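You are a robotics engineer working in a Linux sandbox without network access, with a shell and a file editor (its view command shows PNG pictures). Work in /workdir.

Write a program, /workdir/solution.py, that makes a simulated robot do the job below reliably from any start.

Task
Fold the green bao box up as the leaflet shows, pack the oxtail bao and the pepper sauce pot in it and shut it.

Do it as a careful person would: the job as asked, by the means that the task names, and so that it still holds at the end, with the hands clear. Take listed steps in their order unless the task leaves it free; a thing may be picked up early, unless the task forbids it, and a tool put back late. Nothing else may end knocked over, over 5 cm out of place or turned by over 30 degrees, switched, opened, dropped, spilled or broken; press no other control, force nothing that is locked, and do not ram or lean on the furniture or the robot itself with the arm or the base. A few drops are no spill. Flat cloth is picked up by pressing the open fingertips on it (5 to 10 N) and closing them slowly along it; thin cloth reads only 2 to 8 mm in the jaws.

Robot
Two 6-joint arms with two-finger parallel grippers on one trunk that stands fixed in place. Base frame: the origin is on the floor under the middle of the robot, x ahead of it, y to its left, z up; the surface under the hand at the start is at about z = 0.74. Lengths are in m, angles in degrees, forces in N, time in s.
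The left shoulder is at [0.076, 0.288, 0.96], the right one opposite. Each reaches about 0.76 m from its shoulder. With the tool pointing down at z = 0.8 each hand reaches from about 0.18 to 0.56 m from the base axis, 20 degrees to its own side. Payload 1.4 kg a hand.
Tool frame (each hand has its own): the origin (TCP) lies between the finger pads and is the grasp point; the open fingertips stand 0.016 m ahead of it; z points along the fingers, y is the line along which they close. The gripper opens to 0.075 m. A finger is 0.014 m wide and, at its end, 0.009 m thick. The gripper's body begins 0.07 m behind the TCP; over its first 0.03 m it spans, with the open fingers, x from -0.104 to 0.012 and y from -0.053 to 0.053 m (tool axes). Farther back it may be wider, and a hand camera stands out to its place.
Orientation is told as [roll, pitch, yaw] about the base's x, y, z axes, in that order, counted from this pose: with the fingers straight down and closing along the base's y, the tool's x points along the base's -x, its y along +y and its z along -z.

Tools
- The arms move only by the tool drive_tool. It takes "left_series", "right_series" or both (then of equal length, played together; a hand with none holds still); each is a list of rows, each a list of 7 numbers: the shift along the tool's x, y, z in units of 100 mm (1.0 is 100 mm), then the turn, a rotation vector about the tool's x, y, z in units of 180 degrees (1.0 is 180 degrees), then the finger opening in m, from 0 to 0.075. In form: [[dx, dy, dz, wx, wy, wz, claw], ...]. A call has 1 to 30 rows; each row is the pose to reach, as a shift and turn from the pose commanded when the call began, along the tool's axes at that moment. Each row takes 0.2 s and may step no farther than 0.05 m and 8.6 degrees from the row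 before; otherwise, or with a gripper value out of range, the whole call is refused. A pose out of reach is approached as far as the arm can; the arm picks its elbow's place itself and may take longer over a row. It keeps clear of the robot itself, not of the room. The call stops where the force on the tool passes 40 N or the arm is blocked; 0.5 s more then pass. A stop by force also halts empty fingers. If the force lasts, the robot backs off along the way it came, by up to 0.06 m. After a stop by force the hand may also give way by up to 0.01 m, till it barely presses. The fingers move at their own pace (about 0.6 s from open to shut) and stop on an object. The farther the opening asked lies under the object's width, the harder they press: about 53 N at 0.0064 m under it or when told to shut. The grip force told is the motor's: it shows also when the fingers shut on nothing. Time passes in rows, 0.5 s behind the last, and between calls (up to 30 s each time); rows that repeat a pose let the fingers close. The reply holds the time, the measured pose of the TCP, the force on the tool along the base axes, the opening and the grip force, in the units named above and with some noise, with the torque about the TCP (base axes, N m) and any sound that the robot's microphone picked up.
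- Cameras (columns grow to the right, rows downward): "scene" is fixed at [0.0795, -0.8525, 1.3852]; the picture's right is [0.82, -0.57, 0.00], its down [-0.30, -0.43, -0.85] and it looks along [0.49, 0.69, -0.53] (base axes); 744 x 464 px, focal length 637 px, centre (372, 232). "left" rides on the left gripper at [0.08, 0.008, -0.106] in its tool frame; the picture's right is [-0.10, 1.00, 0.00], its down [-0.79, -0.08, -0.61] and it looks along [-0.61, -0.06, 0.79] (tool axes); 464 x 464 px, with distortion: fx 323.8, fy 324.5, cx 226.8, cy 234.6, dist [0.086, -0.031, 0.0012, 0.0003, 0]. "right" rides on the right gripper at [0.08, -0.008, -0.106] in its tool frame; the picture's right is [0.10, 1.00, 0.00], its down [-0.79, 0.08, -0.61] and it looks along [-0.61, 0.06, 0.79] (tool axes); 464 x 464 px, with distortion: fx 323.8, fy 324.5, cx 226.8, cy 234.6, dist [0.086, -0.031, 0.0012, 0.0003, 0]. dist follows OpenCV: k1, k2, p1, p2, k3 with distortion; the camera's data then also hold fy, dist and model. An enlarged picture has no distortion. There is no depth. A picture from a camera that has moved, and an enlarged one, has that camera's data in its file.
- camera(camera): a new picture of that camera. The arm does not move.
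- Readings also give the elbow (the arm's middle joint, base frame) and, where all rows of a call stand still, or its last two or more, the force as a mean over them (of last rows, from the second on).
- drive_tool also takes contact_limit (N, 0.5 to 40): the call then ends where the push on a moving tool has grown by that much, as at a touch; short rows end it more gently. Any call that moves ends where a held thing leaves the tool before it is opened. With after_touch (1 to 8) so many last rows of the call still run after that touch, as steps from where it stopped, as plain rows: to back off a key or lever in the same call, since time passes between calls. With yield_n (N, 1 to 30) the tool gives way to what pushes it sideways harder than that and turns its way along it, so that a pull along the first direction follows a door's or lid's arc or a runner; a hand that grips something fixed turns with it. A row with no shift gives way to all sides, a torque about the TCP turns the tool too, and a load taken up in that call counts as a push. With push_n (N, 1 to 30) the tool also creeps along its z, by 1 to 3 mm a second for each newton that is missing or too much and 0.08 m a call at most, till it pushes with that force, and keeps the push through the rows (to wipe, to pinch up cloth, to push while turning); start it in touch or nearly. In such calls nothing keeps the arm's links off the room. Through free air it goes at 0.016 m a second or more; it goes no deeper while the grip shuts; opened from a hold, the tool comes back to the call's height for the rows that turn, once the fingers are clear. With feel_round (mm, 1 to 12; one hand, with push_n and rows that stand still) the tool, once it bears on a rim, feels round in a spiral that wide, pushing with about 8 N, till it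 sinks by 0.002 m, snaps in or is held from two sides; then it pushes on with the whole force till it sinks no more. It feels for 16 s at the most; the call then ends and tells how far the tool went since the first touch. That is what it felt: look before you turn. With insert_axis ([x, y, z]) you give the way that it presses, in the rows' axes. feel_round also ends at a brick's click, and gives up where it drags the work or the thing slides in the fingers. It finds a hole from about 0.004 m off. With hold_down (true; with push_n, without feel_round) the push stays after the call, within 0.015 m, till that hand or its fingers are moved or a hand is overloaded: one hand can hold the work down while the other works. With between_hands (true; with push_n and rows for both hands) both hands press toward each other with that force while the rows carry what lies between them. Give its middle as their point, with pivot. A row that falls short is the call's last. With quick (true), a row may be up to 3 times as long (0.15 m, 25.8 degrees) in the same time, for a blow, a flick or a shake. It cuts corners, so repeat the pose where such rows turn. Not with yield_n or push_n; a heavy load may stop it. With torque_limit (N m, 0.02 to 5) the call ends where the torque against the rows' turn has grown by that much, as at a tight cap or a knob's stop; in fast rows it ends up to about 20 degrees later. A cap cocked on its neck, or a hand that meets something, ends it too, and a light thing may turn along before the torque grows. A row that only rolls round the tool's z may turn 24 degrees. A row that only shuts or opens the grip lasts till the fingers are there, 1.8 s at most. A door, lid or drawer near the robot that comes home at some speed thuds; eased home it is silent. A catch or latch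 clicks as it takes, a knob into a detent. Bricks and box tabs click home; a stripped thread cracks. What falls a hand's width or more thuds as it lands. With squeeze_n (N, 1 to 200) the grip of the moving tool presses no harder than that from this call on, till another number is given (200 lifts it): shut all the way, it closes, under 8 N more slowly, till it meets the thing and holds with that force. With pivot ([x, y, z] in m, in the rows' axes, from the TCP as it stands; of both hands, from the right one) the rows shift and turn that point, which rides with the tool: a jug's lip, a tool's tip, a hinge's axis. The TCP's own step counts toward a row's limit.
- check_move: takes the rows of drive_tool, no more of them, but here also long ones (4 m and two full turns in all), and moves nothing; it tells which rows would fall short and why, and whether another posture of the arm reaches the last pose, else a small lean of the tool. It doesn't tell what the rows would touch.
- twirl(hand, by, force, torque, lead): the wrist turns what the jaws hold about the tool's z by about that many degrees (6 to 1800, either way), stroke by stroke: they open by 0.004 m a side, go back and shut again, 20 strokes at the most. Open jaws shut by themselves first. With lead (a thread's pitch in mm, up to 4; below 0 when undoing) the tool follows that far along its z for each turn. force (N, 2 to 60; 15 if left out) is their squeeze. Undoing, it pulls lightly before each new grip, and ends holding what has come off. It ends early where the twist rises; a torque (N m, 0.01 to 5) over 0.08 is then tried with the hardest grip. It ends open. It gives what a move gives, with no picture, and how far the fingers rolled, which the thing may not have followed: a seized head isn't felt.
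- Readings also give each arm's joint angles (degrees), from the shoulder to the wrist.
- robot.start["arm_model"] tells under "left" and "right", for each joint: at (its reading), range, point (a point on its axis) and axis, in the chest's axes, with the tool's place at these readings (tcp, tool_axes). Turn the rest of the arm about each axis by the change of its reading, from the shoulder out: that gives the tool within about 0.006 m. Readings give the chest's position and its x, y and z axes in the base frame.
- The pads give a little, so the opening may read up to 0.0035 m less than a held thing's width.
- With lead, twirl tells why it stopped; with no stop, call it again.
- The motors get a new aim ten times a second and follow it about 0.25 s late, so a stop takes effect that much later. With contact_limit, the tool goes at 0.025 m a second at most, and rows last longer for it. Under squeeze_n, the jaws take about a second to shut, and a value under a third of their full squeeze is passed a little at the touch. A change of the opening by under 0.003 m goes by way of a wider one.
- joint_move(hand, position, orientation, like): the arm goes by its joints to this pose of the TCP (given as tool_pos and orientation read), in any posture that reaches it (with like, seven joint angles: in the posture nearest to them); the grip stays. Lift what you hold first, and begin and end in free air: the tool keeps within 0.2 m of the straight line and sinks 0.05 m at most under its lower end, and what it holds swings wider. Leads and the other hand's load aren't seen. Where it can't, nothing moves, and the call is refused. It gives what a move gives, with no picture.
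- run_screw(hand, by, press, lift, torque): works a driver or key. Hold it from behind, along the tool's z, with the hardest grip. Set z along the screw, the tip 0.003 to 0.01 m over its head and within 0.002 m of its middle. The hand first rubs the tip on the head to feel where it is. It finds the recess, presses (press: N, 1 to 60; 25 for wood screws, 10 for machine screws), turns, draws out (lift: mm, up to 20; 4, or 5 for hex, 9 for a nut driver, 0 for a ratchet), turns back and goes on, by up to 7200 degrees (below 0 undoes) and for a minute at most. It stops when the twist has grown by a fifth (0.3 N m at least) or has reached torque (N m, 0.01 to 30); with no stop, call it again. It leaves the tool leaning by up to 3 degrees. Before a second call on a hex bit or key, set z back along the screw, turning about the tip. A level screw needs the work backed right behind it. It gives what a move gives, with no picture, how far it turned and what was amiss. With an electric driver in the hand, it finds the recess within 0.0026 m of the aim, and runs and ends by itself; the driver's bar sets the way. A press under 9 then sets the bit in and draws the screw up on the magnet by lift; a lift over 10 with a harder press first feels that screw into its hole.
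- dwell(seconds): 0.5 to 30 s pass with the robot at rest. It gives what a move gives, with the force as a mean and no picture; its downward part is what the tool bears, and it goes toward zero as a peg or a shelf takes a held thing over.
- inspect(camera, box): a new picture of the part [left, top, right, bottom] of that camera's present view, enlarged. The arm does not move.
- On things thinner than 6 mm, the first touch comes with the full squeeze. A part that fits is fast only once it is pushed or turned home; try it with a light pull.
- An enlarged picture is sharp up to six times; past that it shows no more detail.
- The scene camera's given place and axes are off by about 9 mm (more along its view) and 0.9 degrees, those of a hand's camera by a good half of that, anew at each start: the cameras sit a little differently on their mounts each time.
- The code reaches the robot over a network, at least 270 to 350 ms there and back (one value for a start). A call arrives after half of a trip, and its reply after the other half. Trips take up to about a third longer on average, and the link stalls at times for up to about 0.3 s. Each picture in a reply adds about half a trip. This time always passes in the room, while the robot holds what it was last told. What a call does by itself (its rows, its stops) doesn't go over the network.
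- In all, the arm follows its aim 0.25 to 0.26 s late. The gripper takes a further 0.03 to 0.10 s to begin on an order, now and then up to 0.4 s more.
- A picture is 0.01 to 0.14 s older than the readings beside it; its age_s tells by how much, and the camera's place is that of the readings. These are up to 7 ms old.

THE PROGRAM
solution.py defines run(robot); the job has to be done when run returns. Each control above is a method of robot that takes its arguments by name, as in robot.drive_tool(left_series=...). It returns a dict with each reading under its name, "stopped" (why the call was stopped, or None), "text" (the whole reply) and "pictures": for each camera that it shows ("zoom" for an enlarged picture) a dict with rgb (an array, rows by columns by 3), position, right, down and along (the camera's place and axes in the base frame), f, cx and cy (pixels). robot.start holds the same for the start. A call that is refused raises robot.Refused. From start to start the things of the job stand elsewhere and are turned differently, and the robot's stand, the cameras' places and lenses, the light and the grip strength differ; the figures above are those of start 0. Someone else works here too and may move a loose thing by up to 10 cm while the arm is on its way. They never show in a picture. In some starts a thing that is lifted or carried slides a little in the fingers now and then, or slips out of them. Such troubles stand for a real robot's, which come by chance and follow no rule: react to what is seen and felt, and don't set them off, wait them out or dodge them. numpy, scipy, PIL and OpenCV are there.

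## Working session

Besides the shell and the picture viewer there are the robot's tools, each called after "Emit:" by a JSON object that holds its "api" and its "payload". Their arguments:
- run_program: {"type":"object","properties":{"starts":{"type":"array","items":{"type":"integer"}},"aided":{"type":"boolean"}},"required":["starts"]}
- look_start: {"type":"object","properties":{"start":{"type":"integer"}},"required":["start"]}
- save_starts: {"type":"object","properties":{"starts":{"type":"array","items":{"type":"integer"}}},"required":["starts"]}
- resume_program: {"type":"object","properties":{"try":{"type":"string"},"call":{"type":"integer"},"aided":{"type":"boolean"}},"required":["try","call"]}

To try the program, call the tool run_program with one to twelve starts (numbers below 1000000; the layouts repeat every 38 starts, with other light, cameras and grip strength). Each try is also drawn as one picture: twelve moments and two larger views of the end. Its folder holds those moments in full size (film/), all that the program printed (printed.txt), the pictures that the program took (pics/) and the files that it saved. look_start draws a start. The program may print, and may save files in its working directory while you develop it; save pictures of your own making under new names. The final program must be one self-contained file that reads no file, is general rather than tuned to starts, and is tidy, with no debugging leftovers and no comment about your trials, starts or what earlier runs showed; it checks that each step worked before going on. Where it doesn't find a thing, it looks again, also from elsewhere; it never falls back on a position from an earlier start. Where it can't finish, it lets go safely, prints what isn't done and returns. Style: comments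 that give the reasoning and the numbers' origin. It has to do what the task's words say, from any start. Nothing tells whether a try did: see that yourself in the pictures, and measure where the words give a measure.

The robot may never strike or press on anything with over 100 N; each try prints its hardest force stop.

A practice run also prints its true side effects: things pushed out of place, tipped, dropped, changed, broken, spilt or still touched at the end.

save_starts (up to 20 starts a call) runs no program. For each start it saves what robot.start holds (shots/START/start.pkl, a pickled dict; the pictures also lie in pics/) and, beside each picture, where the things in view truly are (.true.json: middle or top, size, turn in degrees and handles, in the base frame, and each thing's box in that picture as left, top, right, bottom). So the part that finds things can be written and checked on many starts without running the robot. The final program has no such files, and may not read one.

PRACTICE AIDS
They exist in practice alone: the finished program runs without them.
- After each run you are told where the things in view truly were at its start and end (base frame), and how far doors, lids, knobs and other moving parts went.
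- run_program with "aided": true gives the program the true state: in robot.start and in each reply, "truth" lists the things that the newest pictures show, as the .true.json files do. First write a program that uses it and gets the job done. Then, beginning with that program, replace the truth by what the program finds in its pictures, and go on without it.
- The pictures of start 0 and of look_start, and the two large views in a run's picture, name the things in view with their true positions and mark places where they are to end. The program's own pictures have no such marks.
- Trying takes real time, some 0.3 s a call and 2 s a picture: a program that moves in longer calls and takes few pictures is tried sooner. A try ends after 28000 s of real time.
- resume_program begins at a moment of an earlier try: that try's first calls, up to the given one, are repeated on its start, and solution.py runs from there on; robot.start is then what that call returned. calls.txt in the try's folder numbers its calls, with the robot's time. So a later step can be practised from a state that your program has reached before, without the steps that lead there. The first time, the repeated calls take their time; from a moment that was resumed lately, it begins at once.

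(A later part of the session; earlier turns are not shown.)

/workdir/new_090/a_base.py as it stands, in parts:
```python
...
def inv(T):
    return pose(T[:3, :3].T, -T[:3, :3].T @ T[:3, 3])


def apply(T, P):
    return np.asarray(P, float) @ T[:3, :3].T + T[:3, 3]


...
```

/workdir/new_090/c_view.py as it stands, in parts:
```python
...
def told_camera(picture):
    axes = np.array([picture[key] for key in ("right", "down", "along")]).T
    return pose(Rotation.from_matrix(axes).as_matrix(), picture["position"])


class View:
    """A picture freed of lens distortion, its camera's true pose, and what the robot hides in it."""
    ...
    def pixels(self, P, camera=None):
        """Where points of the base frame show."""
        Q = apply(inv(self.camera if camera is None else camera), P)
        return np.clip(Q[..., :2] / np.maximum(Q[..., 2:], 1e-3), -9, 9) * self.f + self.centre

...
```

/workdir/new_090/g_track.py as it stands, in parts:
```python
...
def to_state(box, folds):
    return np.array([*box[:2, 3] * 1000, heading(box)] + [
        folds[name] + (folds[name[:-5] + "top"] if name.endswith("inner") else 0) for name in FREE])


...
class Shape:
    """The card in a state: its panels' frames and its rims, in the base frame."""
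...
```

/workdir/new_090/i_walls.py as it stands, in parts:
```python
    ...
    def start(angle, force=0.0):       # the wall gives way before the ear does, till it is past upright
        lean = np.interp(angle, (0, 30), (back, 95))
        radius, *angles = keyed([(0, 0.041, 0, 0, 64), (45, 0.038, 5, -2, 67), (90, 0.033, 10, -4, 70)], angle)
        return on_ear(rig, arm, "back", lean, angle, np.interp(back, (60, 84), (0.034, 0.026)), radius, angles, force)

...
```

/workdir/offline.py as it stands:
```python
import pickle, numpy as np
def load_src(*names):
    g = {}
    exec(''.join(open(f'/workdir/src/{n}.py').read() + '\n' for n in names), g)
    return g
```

```bash
cd /workdir; cat new/f_survey.py; cat dev/spy.py; ls runs/092_start215 runs/092_start215/pics | head -80
```

```text
# ---------------------------------------------------------------- calibration on the flat blank

# Fingertip places round the blank's middle (x, outward, height) and angles, like those of the work.
SURVEY = [(-0.03, 0.10, 0.12, 0, 0, 15), (-0.03, 0.06, 0.11, 50, 0, 0), (-0.01, 0.07, 0.09, 90, -15, -10),
          (0.03, 0.05, 0.10, 90, -20, 25), (-0.03, 0.0, 0.10, 40, -15, 25), (-0.03, 0.02, 0.10, 0, -25, 0),
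          (0.01, 0.02, 0.12, 0, -5, 40), (-0.03, 0.10, 0.10, -45, 0, 0), (0.03, 0.10, 0.08, 0, 10, 20)]
FLAT_CORNERS = corners((-0.125, 0.295), (-0.23, 0.23), [0])


def aside(rig, arm):
    """A pose out at the arm's side: farther back only if the arm would else be in the scene camera's way."""
    middle = corners(np.linspace(0.25, 0.65, 7), np.linspace(-0.2, 0.25, 7), [TABLE])
    sights = np.linspace(middle, rig.robot.start["pictures"]["scene"]["position"], 60)

    def hidden(T):
        joints = np.r_[arm.forward(arm.inverse(T, arm.zero))[1], [T[:3, 3]]]
        links = np.linspace(joints[:-1], joints[1:], 8).reshape(-1, 3)
        return max(np.mean(cKDTree(links).query(sights)[0].min(0) < 0.07), 0.15)

    return min((hand_at(arm, (x, arm.sign * y, TABLE + 0.19), (yaw, 0, 0))
                for x, y, yaw in ((0.15, 0.53, -30), (0.0, 0.53, -70), (-0.08, 0.5, -90))), key=hidden)


def lookout(arm, y, yaw=0):
    """As high as the wrist lets a hand look down from, `y` to its own side."""
    return hand_at(arm, (0.29, arm.sign * y, TABLE + 0.205), (yaw, 2, 0))


def find_tip(light, guess):
    """The pixel of a fingertip's end, in a picture in which the finger is the darkest thing."""
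    x0, y0 = np.round(guess).astype(int) - 36
    patch = cv2.resize(light[y0:y0 + 72, x0:x0 + 72], None, fx=4, fy=4, interpolation=cv2.INTER_CUBIC)
    level = 0.5 * (np.percentile(patch, 4) + np.percentile(patch[:100], 20))
    labels = cv2.connectedComponents((patch < level).astype(np.uint8))[1]
    foot = labels[-1][labels[-1] > 0]
    if not len(foot):
        return np.full(2, np.nan)
    rows, columns = np.nonzero(labels == np.bincount(foot).argmax())
    top = rows.min()
    if top == 0:
        return np.full(2, np.nan)
    return np.array([x0 + (columns[np.abs(rows - top - 10) <= 4].mean() + 0.5) / 4, y0 + top / 4]) - 0.5


class Shot:
    """A hand's picture of the flat blank: the camera's pose in the blank's frame, and the arm's readings."""

    def __init__(self, arm, view, box, weight):
        self.arm, self.view, self.camera, self.weight = arm, view, inv(box) @ view.camera, weight
        self.q, self.width, self.loads = arm.q, arm.width, arm.loads(arm.q)
        self.tool = inv(arm.forward(arm.q)[0]) @ arm.read


def calibrate(rig, surveys):
    """Fit the arms' errors, the cameras' mounts and the blank's places to [(blank's pose, shots), ...].

    Gives the last place of the blank and the share of its shots that the fit explains.
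    """
    fingers, anchors = [], []
    for arm in rig.arms:
        own = [shot for _, shots in surveys for shot in shots if shot.arm is arm]
        if len(own) > 4:       # the fingers stand still in the pictures while all else moves
            ends = corners([0.006], np.array([-1, 1]) * (own[-1].width / 2 + 0.001), [0.0142])
            light = np.median([shot.view.light for shot in own], 0).astype(np.float32)
            tips = [find_tip(light, guess) for guess in own[0].view.pixels(ends, arm.told_mount)]
            fingers.append((arm, own[0].view, ends, np.array(tips)))
        # However far the wrist is off, a hand straight ahead of its shoulder is within 3 mm of its reading.
        q = arm.inverse(hand_at(arm, (0.4, arm.points[0, 1], TABLE + 0.06), (0, 0, 0)), arm.zero)
        anchors.append((arm, q, arm.loads(q), arm.forward(q)[0]))
    # How far each unknown may be off: the mount, the arm's shift, then each joint's offset, give and play.
    spread = np.r_[[0.005] * 3, [0.01] * 3, [0.02] * 3, np.radians([0.6, 0.6, 0.6, 4, 2.5, 2.5]),
                   np.radians([1e-3, 0.3, 1, 1, 1, 1e-3]), np.radians([1e-3, 0.3, 0.1, 0.25, 0.25, 0.25])]
    spread = np.r_[spread, spread, [0.05, 0.05, 0.1] * len(surveys)]

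    def unpack(x):
        for arm, own in zip(rig.arms, x[:54].reshape(2, -1)):
            arm.mount = arm.told_mount @ pose(rot(own[3:6]), own[:3])
            arm.shift, arm.error = own[6:9], own[9:].reshape(3, 6)
        return [lying(box[0, 3] + dx, box[1, 3] + dy, heading(box) + np.degrees(turn))
                for (box, _), (dx, dy, turn) in zip(surveys, x[54:].reshape(-1, 3))]

    def misses(x):
        places, result = unpack(x), [x / spread]
        result += [(arm.truly(q, loads) - read)[:3, 3] / 0.003 for arm, q, loads, read in anchors]
        for arm, view, ends, tips in fingers:
            result.append(np.nan_to_num(view.pixels(ends, arm.mount) - tips).ravel() / 0.4)
        for place, (_, shots) in zip(places, surveys):
            for shot in shots:
                T = shot.arm.truly(shot.q, shot.loads) @ shot.tool
                shown = place @ shot.camera @ inv(shot.arm.mount)
                result.append(shot.weight * np.r_[(shown[:3, 3] - T[:3, 3]) / 0.0007,
                                                  rotvec(shown[:3, :3] @ T[:3, :3].T) / 0.003])
        return np.concatenate(result)

    x = np.zeros(len(spread))
    for loss, scale, rounds in (("linear", 1, 4), ("soft_l1", 2, 8), ("cauchy", 2.5, 6)):     # ever more lenient
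        fit = least_squares(misses, x, x_scale=10 * spread, loss=loss, f_scale=scale, max_nfev=rounds)
        x = fit.x
    last = fit.fun[-6 * len(surveys[-1][1]):].reshape(-1, 6)
    return unpack(x)[-1], np.mean(np.abs(last).max(1) < 6)


def locate_blank(rig):
    """The flat blank's pose to a few centimetres, from the scene camera or else from a hand's."""
    for arm in [None] + rig.arms:
        if arm:
            rig.swing({arm: lookout(arm, 0.06)})
        box, share = find_blank(rig.look(arm) if arm else rig.look_down(), range(-180, 180, 4))
        if arm:
            rig.swing({arm: aside(rig, arm)})
        if share > 0.7:
            return box
    raise Failure("the flat blank was not found")


def first_shot(rig, arm, box):
    """Calibrate an arm roughly by one shot from high up; gives the blank's pose, and the shot if it fits."""
    rig.swing({arm: lookout(arm, max(arm.sign * box[1, 3] + 0.06, 0))})
    view, found = rig.look(arm), box
    for _ in range(2):       # a camera that looks degrees past its pose distorts the first find
        found = find_blank(view, heading(found) + np.arange(-15, 16, 3))[0]
        points = fit_camera(view, found)
    if points < 100:         # of some 450 on the outline
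        return box, []
    shots = [Shot(arm, view, found, 1)]
    return calibrate(rig, [(found, shots)])[0], shots


def survey_shots(rig, arm, box, more):
    """One hand's shots of the flat blank, from round its middle and from more (pose, weight) pairs."""
    shots = []
    middle = np.array([max(box[0, 3], 0.36), arm.sign * max(arm.sign * box[1, 3], -0.09), TABLE])      # in reach
    for target, weight in [(hand_at(arm, middle + [x, arm.sign * y, z], a), 1) for x, y, z, *a in SURVEY] + more:
        if arm.margin(target) > 4:
            rig.swing({arm: target})
            view = rig.look(arm)
            if fit_camera(view, box) > 60:
                shots.append(Shot(arm, view, box, weight))
    rig.swing({arm: aside(rig, arm)})
    return shots


def card_moved(before, after):
    """Whether two views from one place show the green in other places; its rim flickers by a pixel or two."""
    same = (before.card == after.card) | before.blocked | after.blocked
    return np.sum(~grown(same, 1)) > 0.01 * before.card.sum() + 50


def calibrate_scene(rig, view):
    """Measure the scene camera's true pose on the flat blank, if it sees enough of it."""
    told, eye = inv(rig.scene_fix) @ view.camera, view.camera[:3, 3]
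    for _ in range(3):       # from a flat angle, one degree is 6 cm on the table
        found = find_blank(view, heading(rig.box) + np.arange(-12, 13, 3))[0]
        view.camera = about(eye, np.cross(unit(found[:3, 3] - eye), unit(rig.box[:3, 3] - eye))) @ view.camera
    if fit_camera(view, rig.box) > 120:
        rig.scene_fix, rig.scene_known = view.camera @ inv(told), True


def survey(rig, earlier=()):
    """Calibrate both arms and the scene camera on the flat blank, which must lie still meanwhile."""
    rig.swing({arm: aside(rig, arm) for arm in rig.arms})
    for tried in range(3):
        known = earlier and not tried
        box, shots = rig.box if known else locate_blank(rig), {}
        region = apply(box, FLAT_CORNERS)
        before = rig.look_down(region)
        for arm in rig.arms:
            box, shots[arm] = (box, []) if known else first_shot(rig, arm, box)
            # Later the box is looked at from beside it, so that pose counts double.
            shots[arm] += survey_shots(rig, arm, box, [(beside(arm), 2)] if earlier else [])
        after = rig.look_down(region)
        if card_moved(before, after) or min(map(len, shots.values())) < 5:
            continue
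        both = shots[rig.left] + shots[rig.right]
        rig.box, explained = calibrate(rig, [*earlier, (box, both)])
        if explained > 0.75:
            calibrate_scene(rig, after)
            return [*earlier, (rig.box, both)]
    raise Failure("the arms could not be calibrated on the blank")
import pickle, time, sys, os, glob
_LOG, _SUM = open('log.txt', 'w'), open('sum.txt', 'w')
_T0 = time.time()
def _fmt(a): return ' '.join(str(np.round(x, 4).tolist() if isinstance(x, np.ndarray) else round(float(x), 3) if isinstance(x, (float, np.floating)) else x) for x in a)
def L(*a): print(_fmt(a), file=_LOG, flush=True)
def S(*a): L('==', *a); print('#%d' % _SPY[0].n, _fmt(a), file=_SUM, flush=True)
_SPY = [None]; USE_TRUTH = set(); KEEP = True
def _name(n):
    n = n.replace('green bao box', '').strip(); n = {'front wall': 'front', 'back wall': 'back'}.get(n, n)
    for a, b in ((' outer wall', ' outer'), (' inner wall', ' inner'), (' wall top', ' top'), (' lid wing', ' wing')): n = n.replace(a, b)
    return 'tuck' if 'tuck' in n else n
def _truth(r): return {_name(t['name']): t for t in r.get('truth', [])}
_REF = {'': ('centre', (0, 0)), 'front': ('pivot', (-56, 0)), 'back': ('pivot', (56, 0)), 'left outer': ('pivot', (0, 90.7)), 'right outer': ('pivot', (0, -90.7))}
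def _true_box(t):
    A = np.array([p for n, (k, p) in _REF.items() if n in t]) / 1000; B = np.array([t[n][k][:2] for n, (k, p) in _REF.items() if n in t])
    if len(A) < 3: return lying(*t['']['centre'][:2], t['']['yaw'] + 90) if '' in t else None
    a, b = A - A.mean(0), B - B.mean(0); h = np.degrees(np.arctan2((a[:, 0] * b[:, 1] - a[:, 1] * b[:, 0]).sum(), (a * b).sum()))
    return lying(*(B.mean(0) - rz(h)[:2, :2] @ A.mean(0)), h)
def short(n): return ''.join(w[0] for w in n.split()) if n not in ('lid', 'tuck', 'back', 'front') else n
def angles(f, old=None): return ' '.join('%s=%.0f' % (short(n), f[n]) for n in CREASES if n in f and abs(f[n] - (old or {}).get(n, 0)) > 1.9)
def xyh(T): return '(%.0f,%.0f,%.1f)' % (T[0, 3] * 1000, T[1, 3] * 1000, heading(T))
_STD = set(['stopped', 'stops so far', 'text', 'time', 'chest position', 'chest axes', 'truth', 'pictures'] + [s + k for s in ('left', 'right') for k in ('_tool_pos', '_orientation', '_force', '_mean force', '_wrist_torque', '_grip_width', '_finger_force', '_joint angles', '_elbow', " joints allow a turn about the tool's z of")])
def _where():
    f = sys._getframe(2); out = []
    while f:
        if f.f_code.co_name not in ('play', 'move', 'settle', 'swing', 'call', '<module>', 'run', 'attempt', 'repeat', '<lambda>', 'wrapped'): out.append('%s:%d' % (f.f_code.co_name, f.f_lineno))
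        f = f.f_back
    return out[0]
class Spy:
    def __init__(self, robot):
        self.r = robot; self.start = robot.start; self.Refused = robot.Refused; self.n = 0; self.known = {}; self.when = {}; self.rig = None
        self.step = ''; self.gauge = np.eye(4); self.shown = {}; self.tb = None; self.shown_box = np.eye(4); self.time = 0; self.spots = {}; self.take(robot.start); _SPY[0] = self
    def take(self, r):
        t = _truth(r); self.known.update(t); self.when.update({n: self.n for n in t}); self.time = r.get('time', self.time)
        b = _true_box(t)
        if b is not None: self.tb = b
        for n, th in t.items():
            if n in ('oxtail bao', 'pepper sauce pot'):
                now = np.r_[th['centre'], th['tilt'] / 1000]
                if n not in self.spots or np.abs(now - self.spots[n]).max() > 0.006: L('      ', n, th['centre'], th['yaw'], th['tilt']); self.spots[n] = now
    def folds(self): return {n: t['now'] for n, t in self.known.items() if 'now' in t and n in CREASES}
    def __getattr__(self, name):
        def call(**kw):
            r = getattr(self.r, name)(**kw); self.n += 1; self.take(r)
            extra = {k: v for k, v in r.items() if k not in _STD}
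            if name == 'check_move': L('#%d' % self.n, 'check', r['text'][:150])
            if name == 'drive_tool':
                out = []
                for a in self.rig.arms:
                    if a.side + '_series' in kw:
                        a.update(r); B = self.gauge @ self.tb if self.tb is not None else self.rig.box if self.rig.box is not None else np.eye(4)
                        out += [a.side[0].upper(), np.round(apply(inv(B) @ a.pose, [0, 0, TIP]) * 1000).astype(int), 'F', np.round(B[:3, :3].T @ r[a.side + '_force']).astype(int), 'w%.1f' % (a.width * 1000)]
                f = self.folds(); out.append(angles(f, self.shown)); self.shown.update({n: v for n, v in f.items() if abs(v - self.shown.get(n, 0)) > 1.9})
                if self.tb is not None and (np.array(gap(self.tb, self.shown_box)) > (0.0015, 0.8)).any(): out.append('box' + xyh(self.tb)); self.shown_box = self.tb
                if '' in _truth(r) and self.known['']['tilt'] > 1: out.append('TILT %d' % self.known['']['tilt'])
                L('#%d' % self.n, _where(), *out)
                if extra or r['stopped']: S('   ', _where(), r['stopped'], str(extra)[:200])
            return r
        return call
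def png(name, view): cv2.imwrite('s_%03d_%s.png' % (_SPY[0].n, name), np.clip(view.rgb, 0, 255).astype(np.uint8)[..., ::-1])
_View = View.__init__
def _init(self, picture, camera, hulls=(), play=0.005): _View(self, picture, camera, hulls, play); self.raw = (picture, hulls)
View.__init__ = _init
def packed(v):
    p = dict(v.raw[0]); p['rgb'] = cv2.imencode('.png', np.ascontiguousarray(p['rgb']))[1]
    return p, v.camera, v.raw[1], v.play
_track = track
def track(views, box, seen, expected):
    spy = _SPY[0]; aided = spy.tb is not None
    d = dict(views=[packed(v) for v in views], box=box, seen=dict(seen), expected=dict(expected), step=getattr(spy, 'step', ''))
    if aided:
        fresh = {n: t for n, t in spy.known.items() if spy.when[n] > spy.n - len(views)}; tb = _true_box(fresh)
        tb = spy.gauge @ (spy.tb if tb is None else tb); tf = {**expected, **spy.folds()}
        d.update(true_box=tb, true_folds=tf, fresh=list(fresh))
    t0 = time.process_time(); got = _track(views, box, seen, expected); t0 = time.process_time() - t0; d['got'] = got
    if KEEP: pickle.dump(d, open('see_%03d.pkl' % spy.n, 'wb'))
    if 'box' in USE_TRUTH: got = tb, tf, 1.0
    note = ''
    if aided and 'box' not in USE_TRUTH:
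        e = gap(got[0], tb); bad = ' '.join('%s:%.0f' % (short(n), tf[n]) for n in CREASES if n in fresh and abs(tf[n] - got[1][n]) > 3.5)
        note = '| err %.1f %.1f' % (e[0] * 1000, e[1]) + (' TRUE ' + bad if bad else '')
    S('  see', xyh(got[0]), angles(got[1], seen), 'q%.0f' % (got[2] * 100), note, *(['%.0fs' % t0] if t0 > 6 else []))
    return got
_find_item = find_item
def find_item(view, item, low, high):
    spy = _SPY[0]; got = _find_item(view, item, low, high); name = 'oxtail bao' if item.name == 'bao' else 'pepper sauce pot'; true = None
    if spy.when.get(name) == spy.n: t = spy.known[name]; true = spy.gauge @ pose(rz(t['yaw']), t['centre'][:2] + [TABLE])
    if KEEP: pickle.dump(dict(view=packed(view), item=item.name, low=low, high=high, true=true, z=spy.known.get(name, {}).get('centre')), open('item_%03d.pkl' % spy.n, 'wb'))
    (S if true is None or got[1] < item.sure + 0.05 or gap(true, got[0])[0] > 0.009 else L)('  item', item.name, xyh(got[0]), got[1], 'true', xyh(true) if true is not None else None)
    if 'items' in USE_TRUTH: return (true, 1.0) if true is not None else (got[0], 0.0)
    return got
_survey = survey
def survey(rig, earlier=()):
    r = _survey(rig, earlier); spy = _SPY[0]
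    if spy.tb is not None: spy.gauge = rig.box @ inv(spy.tb)
    S('survey', len(r[-1][1]), xyh(rig.box), 'true', xyh(spy.tb) if spy.tb is not None else '', 'scene fix', np.round(gap(rig.scene_fix @ rig.box, rig.box), 3))
    return r
_find_blank = find_blank
def find_blank(view, turns):
    r = _find_blank(view, turns); (S if r[1] < 0.8 else L)('   find_blank', xyh(r[0]), r[1]); return r
_ls = least_squares
def least_squares(f, x0, **kw):
    r = _ls(f, x0, **kw)
    if len(x0) > 50:
        e = r.fun[len(x0):]; L('   calib n', len(e), 'rms', np.sqrt(np.mean(e ** 2)), 'max', np.abs(e).max(), 'prior', np.abs(r.fun[:len(x0)]).max(), 'nfev', r.nfev)
        if len(e) > 100 and kw['loss'] == 'cauchy': S('   calib med', np.median(np.abs(e)) * 1.48, 'over 6:', int((np.abs(e) > 6).sum()), 'max', np.abs(e).max(), 'prior', np.abs(r.fun[:len(x0)]).max())
    return r
_fit_camera = fit_camera
def fit_camera(view, box):
    c = view.camera; n = _fit_camera(view, box); L('   fit_camera', n, np.round(gap(c, view.camera), 3)); return n
def checkpoint(rig):
    spy = _SPY[0]
    pickle.dump(dict(arms=[a.__dict__ for a in rig.arms], rig={k: getattr(rig, k) for k in ('scene_fix', 'scene_known', 'box', 'place', 'folds', 'seen', 'locked')}, n=spy.n, time=spy.time, gauge=spy.gauge, known=spy.known, stage=spy.stage, items=[i.place for i in spy.items]), open('state_%03d.pkl' % spy.n, 'wb'))
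_attempt = attempt
def attempt(rig, step, *arguments):
    spy = _SPY[0]; checkpoint(rig); spy.step = step.__name__ + ' ' + ' '.join(a.side for a in arguments if hasattr(a, 'side')); S(spy.step, 't=%.0f real=%.0f' % (spy.time, time.time() - _T0))
    _attempt(rig, step, *arguments)
_retreat = retreat
def retreat(rig, tries=3):
    S('  RETREAT', repr(sys.exc_info()[1])[:120]); _retreat(rig, tries)
_repeat = repeat; MAX_TRIES = 9
def repeat(rig, what, done, step, *arguments, tries=4): _repeat(rig, what, done, step, *arguments, tries=min(tries, MAX_TRIES))
def begin(robot):
    spy = Spy(robot)
    if robot.start.get('time', 0) > 0:
        folder = '/workdir/runs/' + open('/workdir/dev/resume.txt').read().split()[0]
        d = min((pickle.load(open(f, 'rb')) for f in glob.glob(folder + '/state_*.pkl')), key=lambda d: abs(d['time'] - robot.start['time']))
        spy.start = pickle.load(open(folder + '/start.pkl', 'rb')); rig = Rig(spy); spy.n = d['n']; spy.gauge = d['gauge']; spy.known = {**d['known'], **spy.known}; spy.when = dict.fromkeys(spy.known, 0)
        rig.__dict__.update(d['rig']); spy.items = things_to_pack(rig); spy.stage = d['stage']
        for i, p in zip(spy.items, d['items']): i.place = p
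        for a, own in zip(rig.arms, d['arms']):
            a.__dict__.update(own); old = a.read; a.update(robot.start)
            if gap(old, a.read)[0] > 0.004: a.command = a.read @ inv(old) @ a.command; a.lost = True
        spy.rig = rig; S('resumed', d['n'], d['time'], robot.start['time']); see(rig)
    else:
        spy.rig = rig = Rig(spy); spy.items = things_to_pack(rig); spy.stage = 0
    pickle.dump({k: v for k, v in spy.start.items()}, open('start.pkl', 'wb'))
    return spy, rig
LAST_STAGE = 99
def run(robot):
    spy, rig = begin(robot)
    try:
        for spy.stage in range(spy.stage, min(len(STAGES), LAST_STAGE + 1)):
            checkpoint(rig); S('STAGE', STAGES[spy.stage][0]); STAGES[spy.stage][1](rig, spy.items)
        S('DONE', 't=%.0f real=%.0f cpu=%.0f' % (spy.time, time.time() - _T0, time.process_time()))
    except (Failure, robot.Refused) as e:
        S('FAILED', repr(e), 't=%.0f real=%.0f' % (spy.time, time.time() - _T0))
        try: retreat(rig)
        except Failure as e: S('retreat failed', e)
    except Exception:
        import traceback; S('CRASH', ' | '.join('%s:%d' % (f.name, f.lineno) for f in traceback.extract_tb(sys.exc_info()[2])), repr(sys.exc_info()[1]))
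runs/092_start215:
calls.txt
film
film.png
item_045.pkl
item_048.pkl
item_051.pkl
item_054.pkl
item_063.pkl
item_065.pkl
item_067.pkl
item_071.pkl
item_074.pkl
item_077.pkl
item_086.pkl
log.txt
pics
printed.txt
see_090.pkl
see_098.pkl
see_106.pkl
see_114.pkl
see_122.pkl
see_130.pkl
see_138.pkl
see_146.pkl
see_154.pkl
solution.py
start.pkl
state_000.pkl
state_090.pkl
state_098.pkl
state_106.pkl
state_114.pkl
state_122.pkl
state_130.pkl
state_138.pkl
state_146.pkl
sum.txt

runs/092_start215/pics:
000_left.json
000_left.png
000_right.json
000_right.png
000_scene.json
000_scene.png
002_scene.json
002_scene.png
003_zoom.json
003_zoom.png
005_left.json
005_left.png
008_left.json
008_left.png
010_left.json
010_left.png
013_left.json
013_left.png
015_left.json
015_left.png
018_left.json
018_left.png
020_left.json
020_left.png
023_left.json
023_left.png
025_left.json
025_left.png
028_left.json
028_left.png
032_right.json
032_right.png
034_right.json
034_right.png
037_right.json
037_right.png
039_right.json
039_right.png
042_right.json
```

```bash
cd /workdir; ls *.py; cat > vsee.py <<'E'
import sys, pickle, cv2, numpy as np, glob
src = ''.join(open(f).read() + '\n' for f in sorted(glob.glob('/workdir/new/?_*.py')))
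exec(src)
def load(f):
    d = pickle.load(open(f, 'rb')); vs = []
    for p, cam, hulls, play in d['views']:
        p = dict(p); p['rgb'] = cv2.imdecode(p['rgb'], 1); vs.append(View(p, cam, hulls, play))
    return d, vs
if __name__ == '__main__':
    d, vs = load(sys.argv[1]); out = []
    box, folds, q = d['got']; sh = Shape(to_state(box, folds))
    for v in vs:
        im = np.clip(v.rgb, 0, 255).astype(np.uint8).copy(); im[v.blocked] = im[v.blocked] // 2 + np.array([100, 0, 0], np.uint8)
        for u in v.pixels(sh.point): cv2.circle(im, tuple(np.round(u).astype(int)), 1, (255, 255, 0), -1)
        out.append(cv2.resize(im, None, fx=500 / im.shape[0], fy=500 / im.shape[0]))
    cv2.imwrite('v/a.png', np.hstack(out)[..., ::-1])
E
python3 vsee.py runs/092_start215/see_090.pkl; cat runs/092_start215/pics/000_scene.json
```

```text
body.py
brief.py
build.py
clear.py
dry.py
dry1.py
dry2.py
e1.py
e2.py
e3.py
ed.py
errmodel.py
fitcal.py
geo1.py
jumps.py
jumps2.py
lag.py
layouts.py
lib.py
mk.py
offline.py
plan1.py
plan2.py
plan3.py
plan4.py
plan5.py
plan6.py
plan7.py
plan8.py
plan9.py
reach.py
rect.py
solution.py
sv.py
sv1.py
sv2.py
sv3.py
sv4.py
sv5.py
t1.py
t_again.py
t_aside.py
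t_aside2.py
t_caught.py
t_caught2.py
t_drag.py
t_lid.py
t_lidlog.py
t_opt.py
t_over.py
t_over2.py
t_pack.py
t_reopen.py
t_reopen2.py
tables.py
tchroma.py
te.py
ti.py
ti2.py
tile.py
tips.py
tp.py
tq.py
tshow.py
tv.py
tvi.py
{"position": [-0.0496, -0.1229, 1.8894], "right": [0.1053, -0.9944, 0.0], "down": [-0.945, -0.1001, -0.3113], "along": [0.3096, 0.0328, -0.9503], "f": 637.4, "cx": 372.0, "cy": 232.0, "age_s": 0.041}
```

View /workdir/v/a.png

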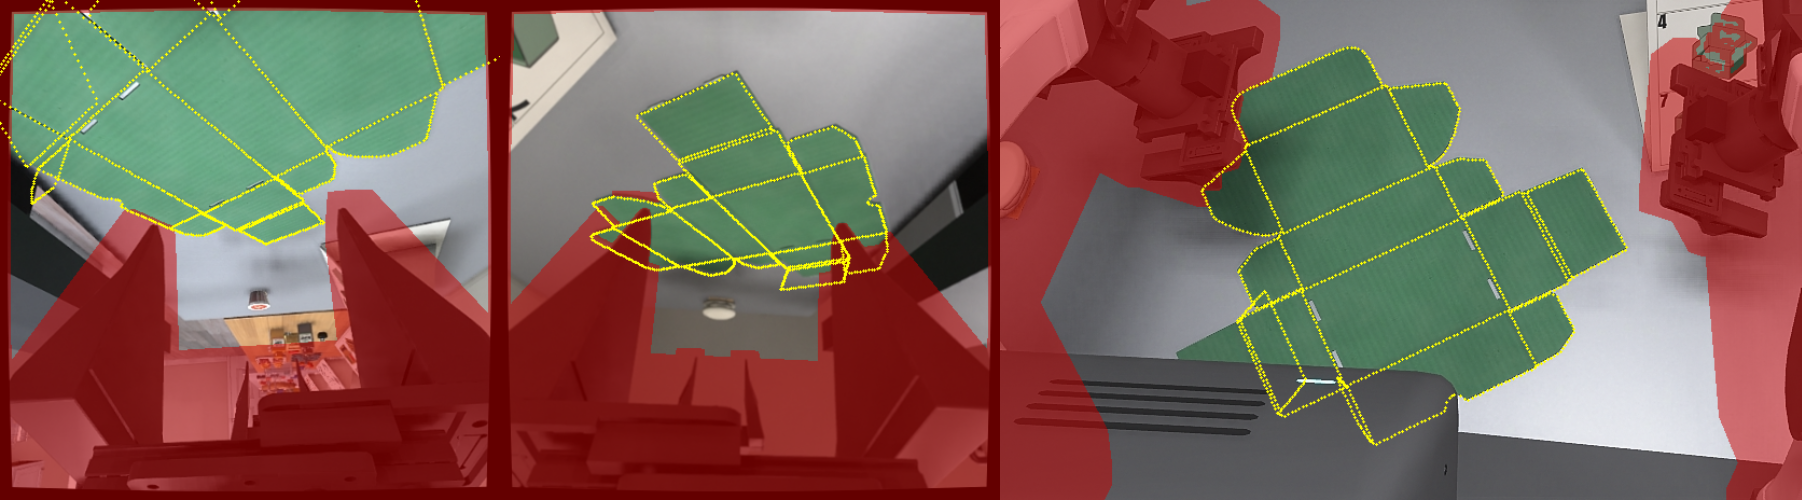

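```bash
cd /workdir; cat body.py | head -40; python3 - <<'E'
import pickle, glob, numpy as np
for f in sorted(glob.glob('shots/*/start.pkl'), key=lambda f:int(f.split('/')[1])):
    d = pickle.load(open(f,'rb')); p = d['pictures']['scene']
    c = np.array(p['position'])
    print(f.split('/')[1], np.round(c,2).tolist(), np.round(d['chest position'],3).tolist(), end=' | ')
E
```

```text
"""offline collision model + drawing"""
from offline import *
globals().update(load_src('base','model','vision0','arm','calib','fold'))
from scipy.spatial import ConvexHull
np.set_printoptions(precision=3,suppress=True,linewidth=200)
START = pickle.load(open('/workdir/shots/0/start.pkl','rb'))
ARMS = {s: Arm(START, s) for s in SIDES}
def boxv(x0,x1,y0,y1,z0,z1): return np.array([[x,y,z] for x in (x0,x1) for y in (y0,y1) for z in (z0,z1)])
def cyl(a,b,r,n=10):
    a,b=np.array(a,float),np.array(b,float); d=unit(b-a); u=unit(np.cross(d,[.3,.5,.8])); v=np.cross(d,u)
    t=np.arange(n)*2*np.pi/n; c=r*(np.outer(np.cos(t),u)+np.outer(np.sin(t),v))
    return np.r_[a+c,b+c]
def hand_parts(side,w):
    P={}
    for s in (1,-1):
        P['finger%+d'%s]=np.array([[x,s*(w/2+y),0.016] for x in (-.007,.007) for y in (0,.009)]+[[x,s*(w/2+y),-0.058] for x in (-.074,.007) for y in (0,.022)])
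    h=max(0.042,w/2+0.022)
    P['body']=boxv(-.100,.012,-h,h,-.09,-.058)
    P['motor']=cyl((-.044,0,-.09),(-.044,0,-.2),.031)
    cy=0.008 if side=='left' else -0.008
    P['camera']=boxv(.066,.102,cy-.014,cy+.014,-.128,-.092)
    P['stalk']=cyl((-.02,0,-.12),(.08,cy,-.112),.006,4)
    return P
def arm_parts(arm,q):
    T,p,ax=arm.forward(q); P={}
    c=apply(T,[-.044,0,0]); z=T[:3,2]; foot=c+z*((p[4]-c)@z); out=unit(p[4]-foot)
    P['j6']=cyl(foot+out*.03,foot+out*.088,.031)
    P['j5']=cyl(p[3]-ax[3]*.037,p[3]+ax[3]*.037,.033)
    P['link']=cyl(p[3],foot+out*.04,.028)
    f=unit(p[3]-p[2]); up=np.cross(f,ax[2]); up*=np.sign(up@(p[2]-p[1]))
    P['fore']=cyl(p[2]+up*.05+f*.02,p[3],.036)
    P['elbow']=cyl(p[2]-ax[2]*.045,p[2]+ax[2]*.045,.04)
    P['upper']=cyl(p[1],p[2],.036)
    return P
def all_parts(side,T,w,q=None):
    a=ARMS[side]; q=a.inverse(T,a.zero) if q is None else q
    P={n:apply(T,v) for n,v in hand_parts(side,w).items()}; P.update(arm_parts(a,q)); return P
def draw_parts(im,P,proj,col):
    for v in P.values():
        cv2.polylines(im,[cv2.convexHull(np.round(proj(v)).astype(np.int32))],True,col,1,cv2.LINE_AA)
0 [0.08, -0.85, 1.39] [0.0, 0.0, 0.96] | 1 [0.05, 0.39, 2.14] [0.0, 0.0, 0.96] | 2 [0.03, 0.01, 1.82] [-0.0, -0.0, 0.96] | 3 [0.25, -0.27, 1.82] [-0.0, -0.0, 0.96] | 4 [0.1, -0.07, 1.83] [0.0, -0.0, 0.96] | 5 [0.21, -0.02, 1.87] [0.0, 0.0, 0.96] | 6 [0.1, -0.19, 1.84] [-0.0, 0.0, 0.96] | 7 [0.2, -0.32, 1.82] [-0.0, -0.0, 0.96] | 8 [0.25, -0.18, 1.86] [-0.0, -0.0, 0.96] | 9 [0.09, -0.02, 1.85] [0.0, -0.0, 0.96] | 10 [0.16, -0.33, 1.84] [-0.0, 0.0, 0.96] | 11 [0.24, -0.65, 1.66] [-0.0, -0.0, 0.96] | 12 [0.07, -1.1, 1.59] [-0.0, 0.0, 0.96] | 13 [0.26, -0.0, 1.87] [-0.0, 0.0, 0.96] | 14 [0.21, -0.04, 1.85] [0.0, 0.0, 0.96] | 15 [0.03, -0.14, 1.81] [-0.0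, 0.0, 0.96] | 16 [0.23, -0.76, 1.5] [0.0, -0.0, 0.96] | 17 [0.15, 0.26, 1.85] [0.0, -0.0, 0.96] | 18 [0.23, -0.0, 1.83] [-0.0, 0.0, 0.96] | 19 [0.19, -0.1, 1.84] [-0.0, 0.0, 0.96] | 38 [0.2, -0.11, 1.85] [0.0, -0.0, 0.96] | 39 [-0.04, 0.08, 2.19] [-0.0, 0.0, 0.96] | 40 [-0.03, -0.05, 1.79] [-0.0, -0.0, 0.96] | 41 [0.26, -0.09, 1.85] [-0.0, -0.0, 0.96] | 114 [0.24, -0.7, 1.62] [0.0, -0.0, 0.96] | 115 [-0.09, 0.01, 2.08] [-0.0, 0.0, 0.96] | 116 [0.18, -0.1, 1.85] [0.0, 0.0, 0.96] | 117 [0.04, 0.04, 1.81] [0.0, -0.0, 0.96] | 118 [0.17, -0.04, 1.87] [-0.0, 0.0, 0.96] | 119 [0.22, -0.01, 1.87] [0.0, 0.0, 0.96] | 120 [0.08, -0.2, 1.84] [-0.0, 0.0, 0.96] | 121 [0.09, 0.03, 1.77] [-0.0, 0.0, 0.96] | 122 [-0.08, -0.16, 2.17] [0.0, -0.0, 0.96] | 123 [0.14, -0.41, 2.08] [-0.0, -0.0, 0.96] | 124 [0.04, 0.04, 1.85] [0.0, 0.0, 0.96] | 125 [0.15, -0.16, 1.86] [-0.0, -0.0, 0.96] | 126 [0.0, -0.3, 2.15] [0.0, 0.0, 0.96] | 127 [0.08, -0.07, 2.17] [0.0, 0.0, 0.96] | 128 [0.18, -0.27, 1.82] [-0.0, -0.0, 0.96] | 129 [0.15, -0.11, 1.85] [0.0, -0.0, 0.96] | 130 [-0.04, -0.63, 1.96] [0.0, 0.0, 0.96] | 131 [0.13, -0.08, 1.87] [-0.0, -0.0, 0.96] | 132 [0.21, 0.02, 1.83] [0.0, 0.0, 0.96] | 133 [0.17, -0.2, 1.82] [-0.0, 0.0, 0.96] | 134 [0.06, -0.17, 1.82] [0.0, -0.0, 0.96] | 135 [0.17, -1.17, 1.25] [0.0, 0.0, 0.96] | 136 [0.11, -1.01, 1.06] [-0.0, 0.0, 0.96] | 137 [0.17, -0.2, 1.85] [-0.0, -0.0, 0.96] | 138 [0.17, -0.07, 1.82] [0.0, -0.0, 0.96] | 139 [-0.07, -0.73, 1.51] [0.0, 0.0, 0.96] | 140 [0.1, -0.23, 2.12] [0.0, -0.0, 0.96] | 141 [-0.11, -0.37, 1.57] [0.0, 0.0, 0.96] | 142 [0.18, -0.33, 1.78] [0.0, -0.0, 0.96] | 143 [0.28, -0.09, 1.84] [-0.0, 0.0, 0.96] | 144 [0.16, 0.13, 1.86] [0.0, -0.0, 0.96] | 145 [0.01, -0.41, 1.68] [-0.0, -0.0, 0.96] | 177 [-0.02, -0.17, 1.84] [0.0, -0.0, 0.96] | 178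 [0.08, -0.2, 1.77] [0.0, -0.0, 0.96] | 215 [-0.05, -0.12, 1.89] [-0.0, -0.0, 0.96] | 216 [0.27, -0.31, 1.77] [0.0, 0.0, 0.96] | 253 [-0.1, -1.46, 1.85] [-0.0, -0.0, 0.96] | 254 [0.13, -0.17, 1.77] [0.0, 0.0, 0.96] | 291 [0.11, -1.48, 1.89] [-0.0, 0.0, 0.96] | 292 [0.18, -0.08, 1.81] [0.0, -0.0, 0.96] | 
```

```bash
cd /workdir; for s in 25 26 59 64 136 253 139; do echo "=== $s"; grep -v "^#[0-9]* *item\|calib med" runs/092_start$s/sum.txt | cut -c1-170 | grep -i "RETREAT\|TRUE\|None\|stop\|DONE\|FAIL\|q[2-6]" | head -40; done
```

```text
=== 25
#44 survey 18 (320,65,32.4) true (318,65,32.0) scene fix [0.028, 1.137]
#77     pick_up:1702 None {'right hand out of reach, approached as far as the arm can': "row 4 (row 4: the arm would meet the robot's body; short by 0.014 m and 0.0 degre
#79     pick_up:1705 stopped in row 2 (right hand): the held thing left the tool; the commanded pose is now the measured one {'stopped in row 2 (right hand)': 'the held t
#79   RETREAT Stopped('stopped in row 2 (right hand): the held thing left the tool; the commanded pose is now the measured one')
#168 survey 17 (380,15,13.4) true (379,14,13.0) scene fix [0.026, 1.187]
#235     hook:1247 stopped in row 9 (left hand): the force on the tool passed its limit at 40 N (the readings are from after the stop); the commanded pose is now the meas
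#235   RETREAT Stopped('stopped in row 9 (left hand): the force on the tool passed its limit at 40 N (the readings are from after the s
#286   see (408,1,4.9) back=62 lo=1 li=-3 rbe=92 q86 | err 3.2 0.1 TRUE rbe:88
#337   see (413,1,5.6) rfe=82 q88 | err 0.6 0.2 TRUE rfe:88
#348   see (412,0,5.5) lt=6 li=23 rfe=78 q86 | err 0.6 0.3 TRUE rfe:88
#357   see (413,0,5.5) lfe=86 lbe=85 lo=35 lt=9 li=28 q86 | err 1.5 0.2 TRUE rfe:88 rbe:88
#365   see (411,-1,5.8) back=88 ri=-1 q86 | err 1.8 0.7 TRUE lw:1 rfe:90
#373     lock_side:1533 None {'heard': 'click, click'}
#398   see (414,-1,5.9) lt=83 lw=-2 rt=5 ri=20 q88 | err 1.8 0.6 TRUE rbe:88
#407   see (415,-4,7.1) tuck=0 lt=86 rfe=92 rbe=90 ro=34 ri=22 q81 | err 2.6 0.4 TRUE lw:1
#418     lock_side:1533 None {'heard': 'click, click'}
#502   see (410,2,1.8) tuck=44 lw=6 q78 | err 0.6 0.0 TRUE lw:0
#520   see (406,-1,2.1) tuck=36 lw=87 q79 | err 1.0 0.0 TRUE tuck:42
#528   see (405,-1,2.2) rw=95 q84 | err 2.7 0.0 TRUE tuck:42 rw:89
#551 DONE t=1225 real=2042 cpu=164
=== 26
#38 survey 16 (446,108,-67.3) true (445,106,-67.0) scene fix [0.027, 0.836]
#125   see (368,29,13.9) tuck=-0 lfe=-3 lbe=-3 lw=-4 ri=-0 q88 | err 1.4 0.2 TRUE lw:0
#133   see (375,21,15.0) ri=3 q89 | err 0.8 0.3 TRUE rfe:0
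#174 survey 17 (375,20,15.1) true (375,19,15.0) scene fix [0.028, 0.836]
#213   see (378,21,14.2) back=43 lbe=1 lw=-0 ro=-2 ri=4 q84 | err 1.4 0.2 TRUE ri:0
#262   see (401,7,3.0) front=84 lfe=-1 rfe=-2 ro=-2 ri=4 q95 | err 1.5 0.3 TRUE ri:0
#279   see (402,6,2.5) back=60 lw=-4 rbe=89 ri=5 q93 | err 0.5 0.3 TRUE ri:0
#341   see (410,11,1.7) tuck=-2 lt=6 li=23 ro=-2 rw=0 q92 | err 2.9 0.1 TRUE li:9
#350   see (412,15,1.5) lo=33 lt=8 li=27 ri=-6 q87 | err 3.9 0.2 TRUE lt:21 li:11 ri:0
#358   see (412,15,0.8) back=89 tuck=-3 rfe=90 rbe=93 q90 | err 2.9 0.1 TRUE lt:20 li:11 ri:0
#366     lock_side:1533 None {'heard': 'click, click'}
#374   see (413,16,0.9) lo=91 lt=87 li=93 rbe=87 ri=5 q88 | err 2.5 0.2 TRUE ri:0 9s
#391   see (415,14,1.2) rt=5 ri=21 q89 | err 1.3 0.0 TRUE ri:17
#400   see (417,14,1.8) ro=35 rt=8 ri=26 q85 | err 1.4 0.5 TRUE ri:19
#403   see (415,14,1.2)  q82 | err 1.3 0.2 TRUE ri:19
#411     lock_side:1533 None {'heard': 'click, click'}
#493   see (414,-1,-1.2) lw=92 ro=89 rw=-2 q80 | err 2.6 0.5 TRUE lw:88
#534 DONE t=1177 real=1979 cpu=177
=== 59
#45 survey 18 (361,265,-31.1) true (360,265,-31.1) scene fix [0.043, 2.342]
#122   see (335,123,-1.5) tuck=127 ri=-1 rw=29 q68 | err 4.4 0.2 7s
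#182 survey 17 (373,21,15.8) true (373,20,16.0) scene fix [0.036, 2.329]
#373     lock_side:1533 None {'heard': 'click, click'}
#398   see (410,5,1.4) rt=5 ri=22 q86 | err 1.6 0.3 TRUE ri:18
#407   see (412,2,2.6) rfe=92 ro=34 q86 | err 2.5 0.0 TRUE rt:10
#410   see (413,3,2.7)  q81 | err 1.6 0.1 TRUE rt:10
#418     lock_side:1533 None {'heard': 'click, click'}
#472   see (415,2,2.4)  q79 | err 0.2 0.1 TRUE lt:85
#483   see (409,-3,-1.1) front=90 q80 | err 0.5 0.1 TRUE lt:85 li:94
#486   see (409,-3,-1.1)  q79 | err 0.5 0.1 TRUE lt:85 li:94
#492   see (415,-3,-0.5) lid=2 tuck=44 rw=1 q80 | err 0.8 0.3 TRUE tuck:40 lt:85
#500   see (414,-6,-1.1) lw=92 rw=-1 q83 | err 0.9 0.2 TRUE lt:85
#505   see (414,-5,-1.2) lw=90 q81 | err 0.5 0.3 TRUE lt:85 li:94
#510   see (413,-6,-1.3) lw=87 q78 | err 1.3 0.3 TRUE lt:85 li:94
#518   see (412,-5,-1.1) rw=91 q73 | err 1.9 0.5 TRUE lt:85 li:94 lw:90
#523   see (412,-4,-1.2) lw=89 q85 | err 0.6 0.3 TRUE lt:85 li:94
#541 DONE t=1194 real=2004 cpu=172
=== 64
#38 survey 16 (446,108,-67.1) true (445,106,-67.0) scene fix [0.012, 0.499]
#99   see (377,122,-11.3) lo=-2 li=4 lw=2 ro=0 ri=-1 q93 | err 2.3 0.2 TRUE li:0
#158 survey 17 (371,29,14.3) true (370,28,14.0) scene fix [0.011, 0.519]
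#219   see (400,8,3.0) back=79 lid=-1 tuck=1 lfe=-2 li=4 q91 | err 1.0 0.5 TRUE li:0
#234   see (401,10,4.2) front=35 lfe=1 li=1 rfe=2 ro=-2 ri=4 q91 | err 1.2 0.3 TRUE ri:0
#251   see (401,10,3.9) lo=2 li=-3 ro=-2 ri=5 q92 | err 1.0 0.1 TRUE ri:0
#270   see (401,11,4.2) li=-5 rfe=89 ri=-1 q92 | err 1.0 0.2 TRUE li:0
#301   see (405,11,3.1) lfe=89 li=5 ro=-2 ri=3 q97 | err 1.3 0.1 TRUE li:0
#324   see (405,11,2.9) tuck=-2 lt=6 li=24 rbe=88 ro=3 rw=-3 q91 | err 2.1 0.5 TRUE li:20
#341   see (404,15,3.1) back=88 li=21 rbe=87 ro=5 ri=-0 q86 | err 2.4 0.3 TRUE lt:9 ro:0
#349     lock_side:1533 None {'heard': 'click, click'}
#357   see (406,16,3.3) lo=91 lt=87 li=93 rfe=90 rbe=90 ro=2 ri=-4 rw=1 q86 | err 1.6 0.2 TRUE ri:0
#383   see (408,16,4.8) ro=34 rt=8 ri=26 q81 | err 1.6 0.0 TRUE ri:22
#394     lock_side:1533 None {'heard': 'click, click'}
#402   see (410,18,5.3) ro=91 rt=84 ri=92 q79 | err 1.2 0.4 TRUE rt:89
#425   see (409,17,5.4)  q78 | err 1.4 0.6 TRUE rt:89
#448   see (408,17,5.0)  q80 | err 1.4 0.4 TRUE rt:89
#468   see (418,3,0.2) lid=1 tuck=46 q86 | err 1.4 0.4 TRUE tuck:41
#476   see (415,1,0.2) lid=-3 tuck=48 lw=87 ro=84 rt=85 q82 | err 1.4 0.7 TRUE lid:1 tuck:42 ro:90
#486   see (415,1,0.1) tuck=49 q86 | err 1.8 0.0 TRUE tuck:44
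#494   see (414,3,0.1) back=91 lid=-5 tuck=51 rw=92 q82 | err 1.9 0.2 TRUE lid:1 tuck:45
#499   see (414,4,0.1)  q84 | err 1.8 0.2 TRUE rt:88
#517   see (416,4,0.9) front=94 lid=90 tuck=88 q80 | err 1.3 0.3 TRUE rt:88
#517 DONE t=1137 real=1904 cpu=161
=== 136
#44 survey 19 (311,-61,-10.7) true (308,-60,-11.0) scene fix [0.021, 0.889]
#157 survey 17 (375,20,14.6) true (374,21,15.0) scene fix [0.023, 0.858]
#251     fold_back_ear:1371 None {'the right forearm leant on something, up to 5 N': ''}
#261   see (411,1,2.7) back=59 rbe=91 q88 | err 2.3 0.6 TRUE rbe:87
#281   see (414,3,3.0) li=6 rbe=92 q85 | err 0.4 0.6 TRUE li:0 rbe:87
#292   see (415,5,2.9) back=63 lbe=89 li=3 lw=-4 q90 | err 0.9 0.3 TRUE rbe:87
#300   see (417,4,2.5) lfe=88 li=0 q92 | err 1.1 0.7 TRUE rbe:87
#312   see (420,5,2.3) li=1 rfe=84 q91 | err 1.1 0.5 TRUE rbe:87
#323   see (420,5,2.2) lt=7 li=26 rfe=75 q88 | err 0.3 0.7 TRUE rfe:86 rbe:87
#332   see (422,8,1.7) lo=35 lt=10 li=30 q86 | err 1.3 0.4 TRUE rfe:86 rbe:87
#340   see (421,7,2.0) back=88 rfe=76 rbe=85 q90 | err 0.7 0.5 TRUE rfe:90 rbe:89
#348     lock_side:1533 None {'heard': 'click, click'}
#372   see (407,-5,-0.6) lt=83 rbe=91 q92 | err 2.7 0.4 TRUE lt:86
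#383   see (407,-5,-0.5) tuck=-4 rt=5 ri=21 q84 | err 2.6 0.2 TRUE rbe:87
#392   see (410,-6,0.8) tuck=-1 lt=85 lw=-1 rbe=89 ro=32 ri=25 q80 | err 1.2 0.1 TRUE ri:21 7s
#395   see (410,-6,0.8)  q80 | err 1.4 0.1 TRUE ri:21
#403     lock_side:1533 None {'heard': 'click, click'}
#477   see (417,0,-0.2) lid=3 tuck=44 q85 | err 0.6 0.4 TRUE tuck:40
#526 DONE t=1160 real=1975 cpu=169
=== 253
#44 survey 18 (320,65,32.3) true (318,65,32.0) scene fix [0.019, 0.511]
#77     pick_up:1702 None {'right hand out of reach, approached as far as the arm can': "row 3 (row 3: the arm would meet the robot's body; short by 0.01 m and 0.0 degree
#148 survey 17 (380,16,13.8) true (379,16,14.0) scene fix [0.019, 0.513]
#224   see (401,2,1.8) front=31 rfe=2 q92 | err 0.8 0.4 TRUE li:0
#241   see (403,0,2.4) lfe=-8 li=4 q95 | err 1.0 0.6 TRUE lfe:-1 li:0
#252   see (404,-0,2.4) back=59 li=1 rbe=89 rw=3 q92 | err 1.7 0.6 TRUE lfe:-1
#260   see (405,-0,2.9) tuck=5 rfe=88 q92 | err 1.5 0.5 TRUE lfe:-1
#323   see (412,2,2.4) lo=33 lt=9 li=29 q90 | err 1.4 0.5 TRUE li:25
#331   see (411,-0,2.8) back=89 rfe=90 rbe=93 q91 | err 1.0 0.2 TRUE li:24
#339     lock_side:1533 None {'heard': 'click, click'}
#373   see (417,-3,4.2) ro=35 rt=7 ri=25 q88 | err 1.5 0.1 TRUE ri:20
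#376   see (417,-3,4.2)  q86 | err 1.8 0.2 TRUE ri:20
#384     lock_side:1533 None {'heard': 'click, click'}
#466   see (406,-0,0.5) lw=95 ro=86 q80 | err 1.0 0.1 TRUE lw:91
#507 DONE t=1138 real=1936 cpu=159
=== 139
#44 survey 18 (320,65,32.4) true (318,65,32.0) scene fix [0.018, 0.87]
#78   RETREAT Stopped('the item is no longer there')
#187 survey 16 (381,16,13.6) true (381,16,13.0) scene fix [0.019, 0.817]
#205   see (381,16,13.5) lbe=-2 li=4 lw=20 q92 | err 0.3 0.6 TRUE li:0
#248   see (402,2,1.5) back=78 lw=-6 q89 | err 0.3 0.7 TRUE li:0
#274   see (404,2,2.5) front=84 lfe=-2 li=4 rfe=-1 q94 | err 0.9 0.3 TRUE li:0
#280   see (406,2,3.4) lfe=-6 lo=1 li=-1 q93 | err 1.3 0.3 TRUE lfe:-1
#291   see (406,1,3.4) back=61 rbe=90 q93 | err 1.6 0.3 TRUE lfe:-1
#299   see (408,2,3.9) rfe=89 q93 | err 1.3 0.2 TRUE lfe:-1 li:0
#311   see (406,-0,3.4) ri=-1 q94 | err 0.5 0.3 TRUE li:0
#322   see (406,-0,3.6) lbe=88 q95 | err 0.5 0.4 TRUE li:0
#342   see (409,1,3.0) tuck=-2 lo=-2 li=5 rw=-2 q94 | err 0.7 0.2 TRUE li:0
#362   see (410,2,2.6) lo=35 lt=10 li=29 q89 | err 0.5 0.1 TRUE li:26
#370   see (408,0,3.3) back=89 lo=33 rfe=90 q92 | err 0.4 0.4 TRUE li:25
#378     lock_side:1533 None {'heard': 'click, click'}
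#412   see (413,-2,4.3) ro=36 ri=25 q81 | err 1.0 0.5 TRUE ri:20
#415   see (414,-3,4.1)  q80 | err 0.9 0.7 TRUE ri:20
#423     lock_side:1533 None {'heard': 'click, click'}
#546 DONE t=1162 real=1923 cpu=150
```

```bash
cd /workdir; cat > t_head.py <<'E'
import sys, pickle, cv2, numpy as np, glob
exec(''.join(open(f).read() + '\n' for f in sorted(glob.glob('/workdir/new/?_*.py'))))
def draw(starts, hulls):
    out = []
    for s in starts:
        d = pickle.load(open(f'shots/{s}/start.pkl', 'rb')); p = d['pictures']['scene']
        v = View(p, told_camera(p)); im = p['rgb'].copy()
        for h in hulls:
            if apply(inv(v.camera), h)[:, 2].min() > 0.02:
                cv2.polylines(im, [cv2.convexHull(v.pixels(h).astype(np.int32))], True, (255, 0, 0), 1)
        cv2.putText(im, str(s), (5, 20), 0, 0.7, (255, 255, 0), 2)
        out.append(im)
    while len(out) % 3: out.append(np.zeros_like(out[0]))
    cv2.imwrite('v/a.png', cv2.resize(np.vstack([np.hstack(out[i:i + 3]) for i in range(0, len(out), 3)]), None, fx=0.8, fy=0.8)[..., ::-1])
if __name__ == '__main__':
    draw([215, 177, 115, 141, 40, 130, 253, 12, 39, 122, 139, 145], eval(sys.argv[1]))
E
python3 t_head.py "[corners((-0.06,0.06),(-0.12,0.12),(1.40,1.50))]"
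```

```text
(no output)
```

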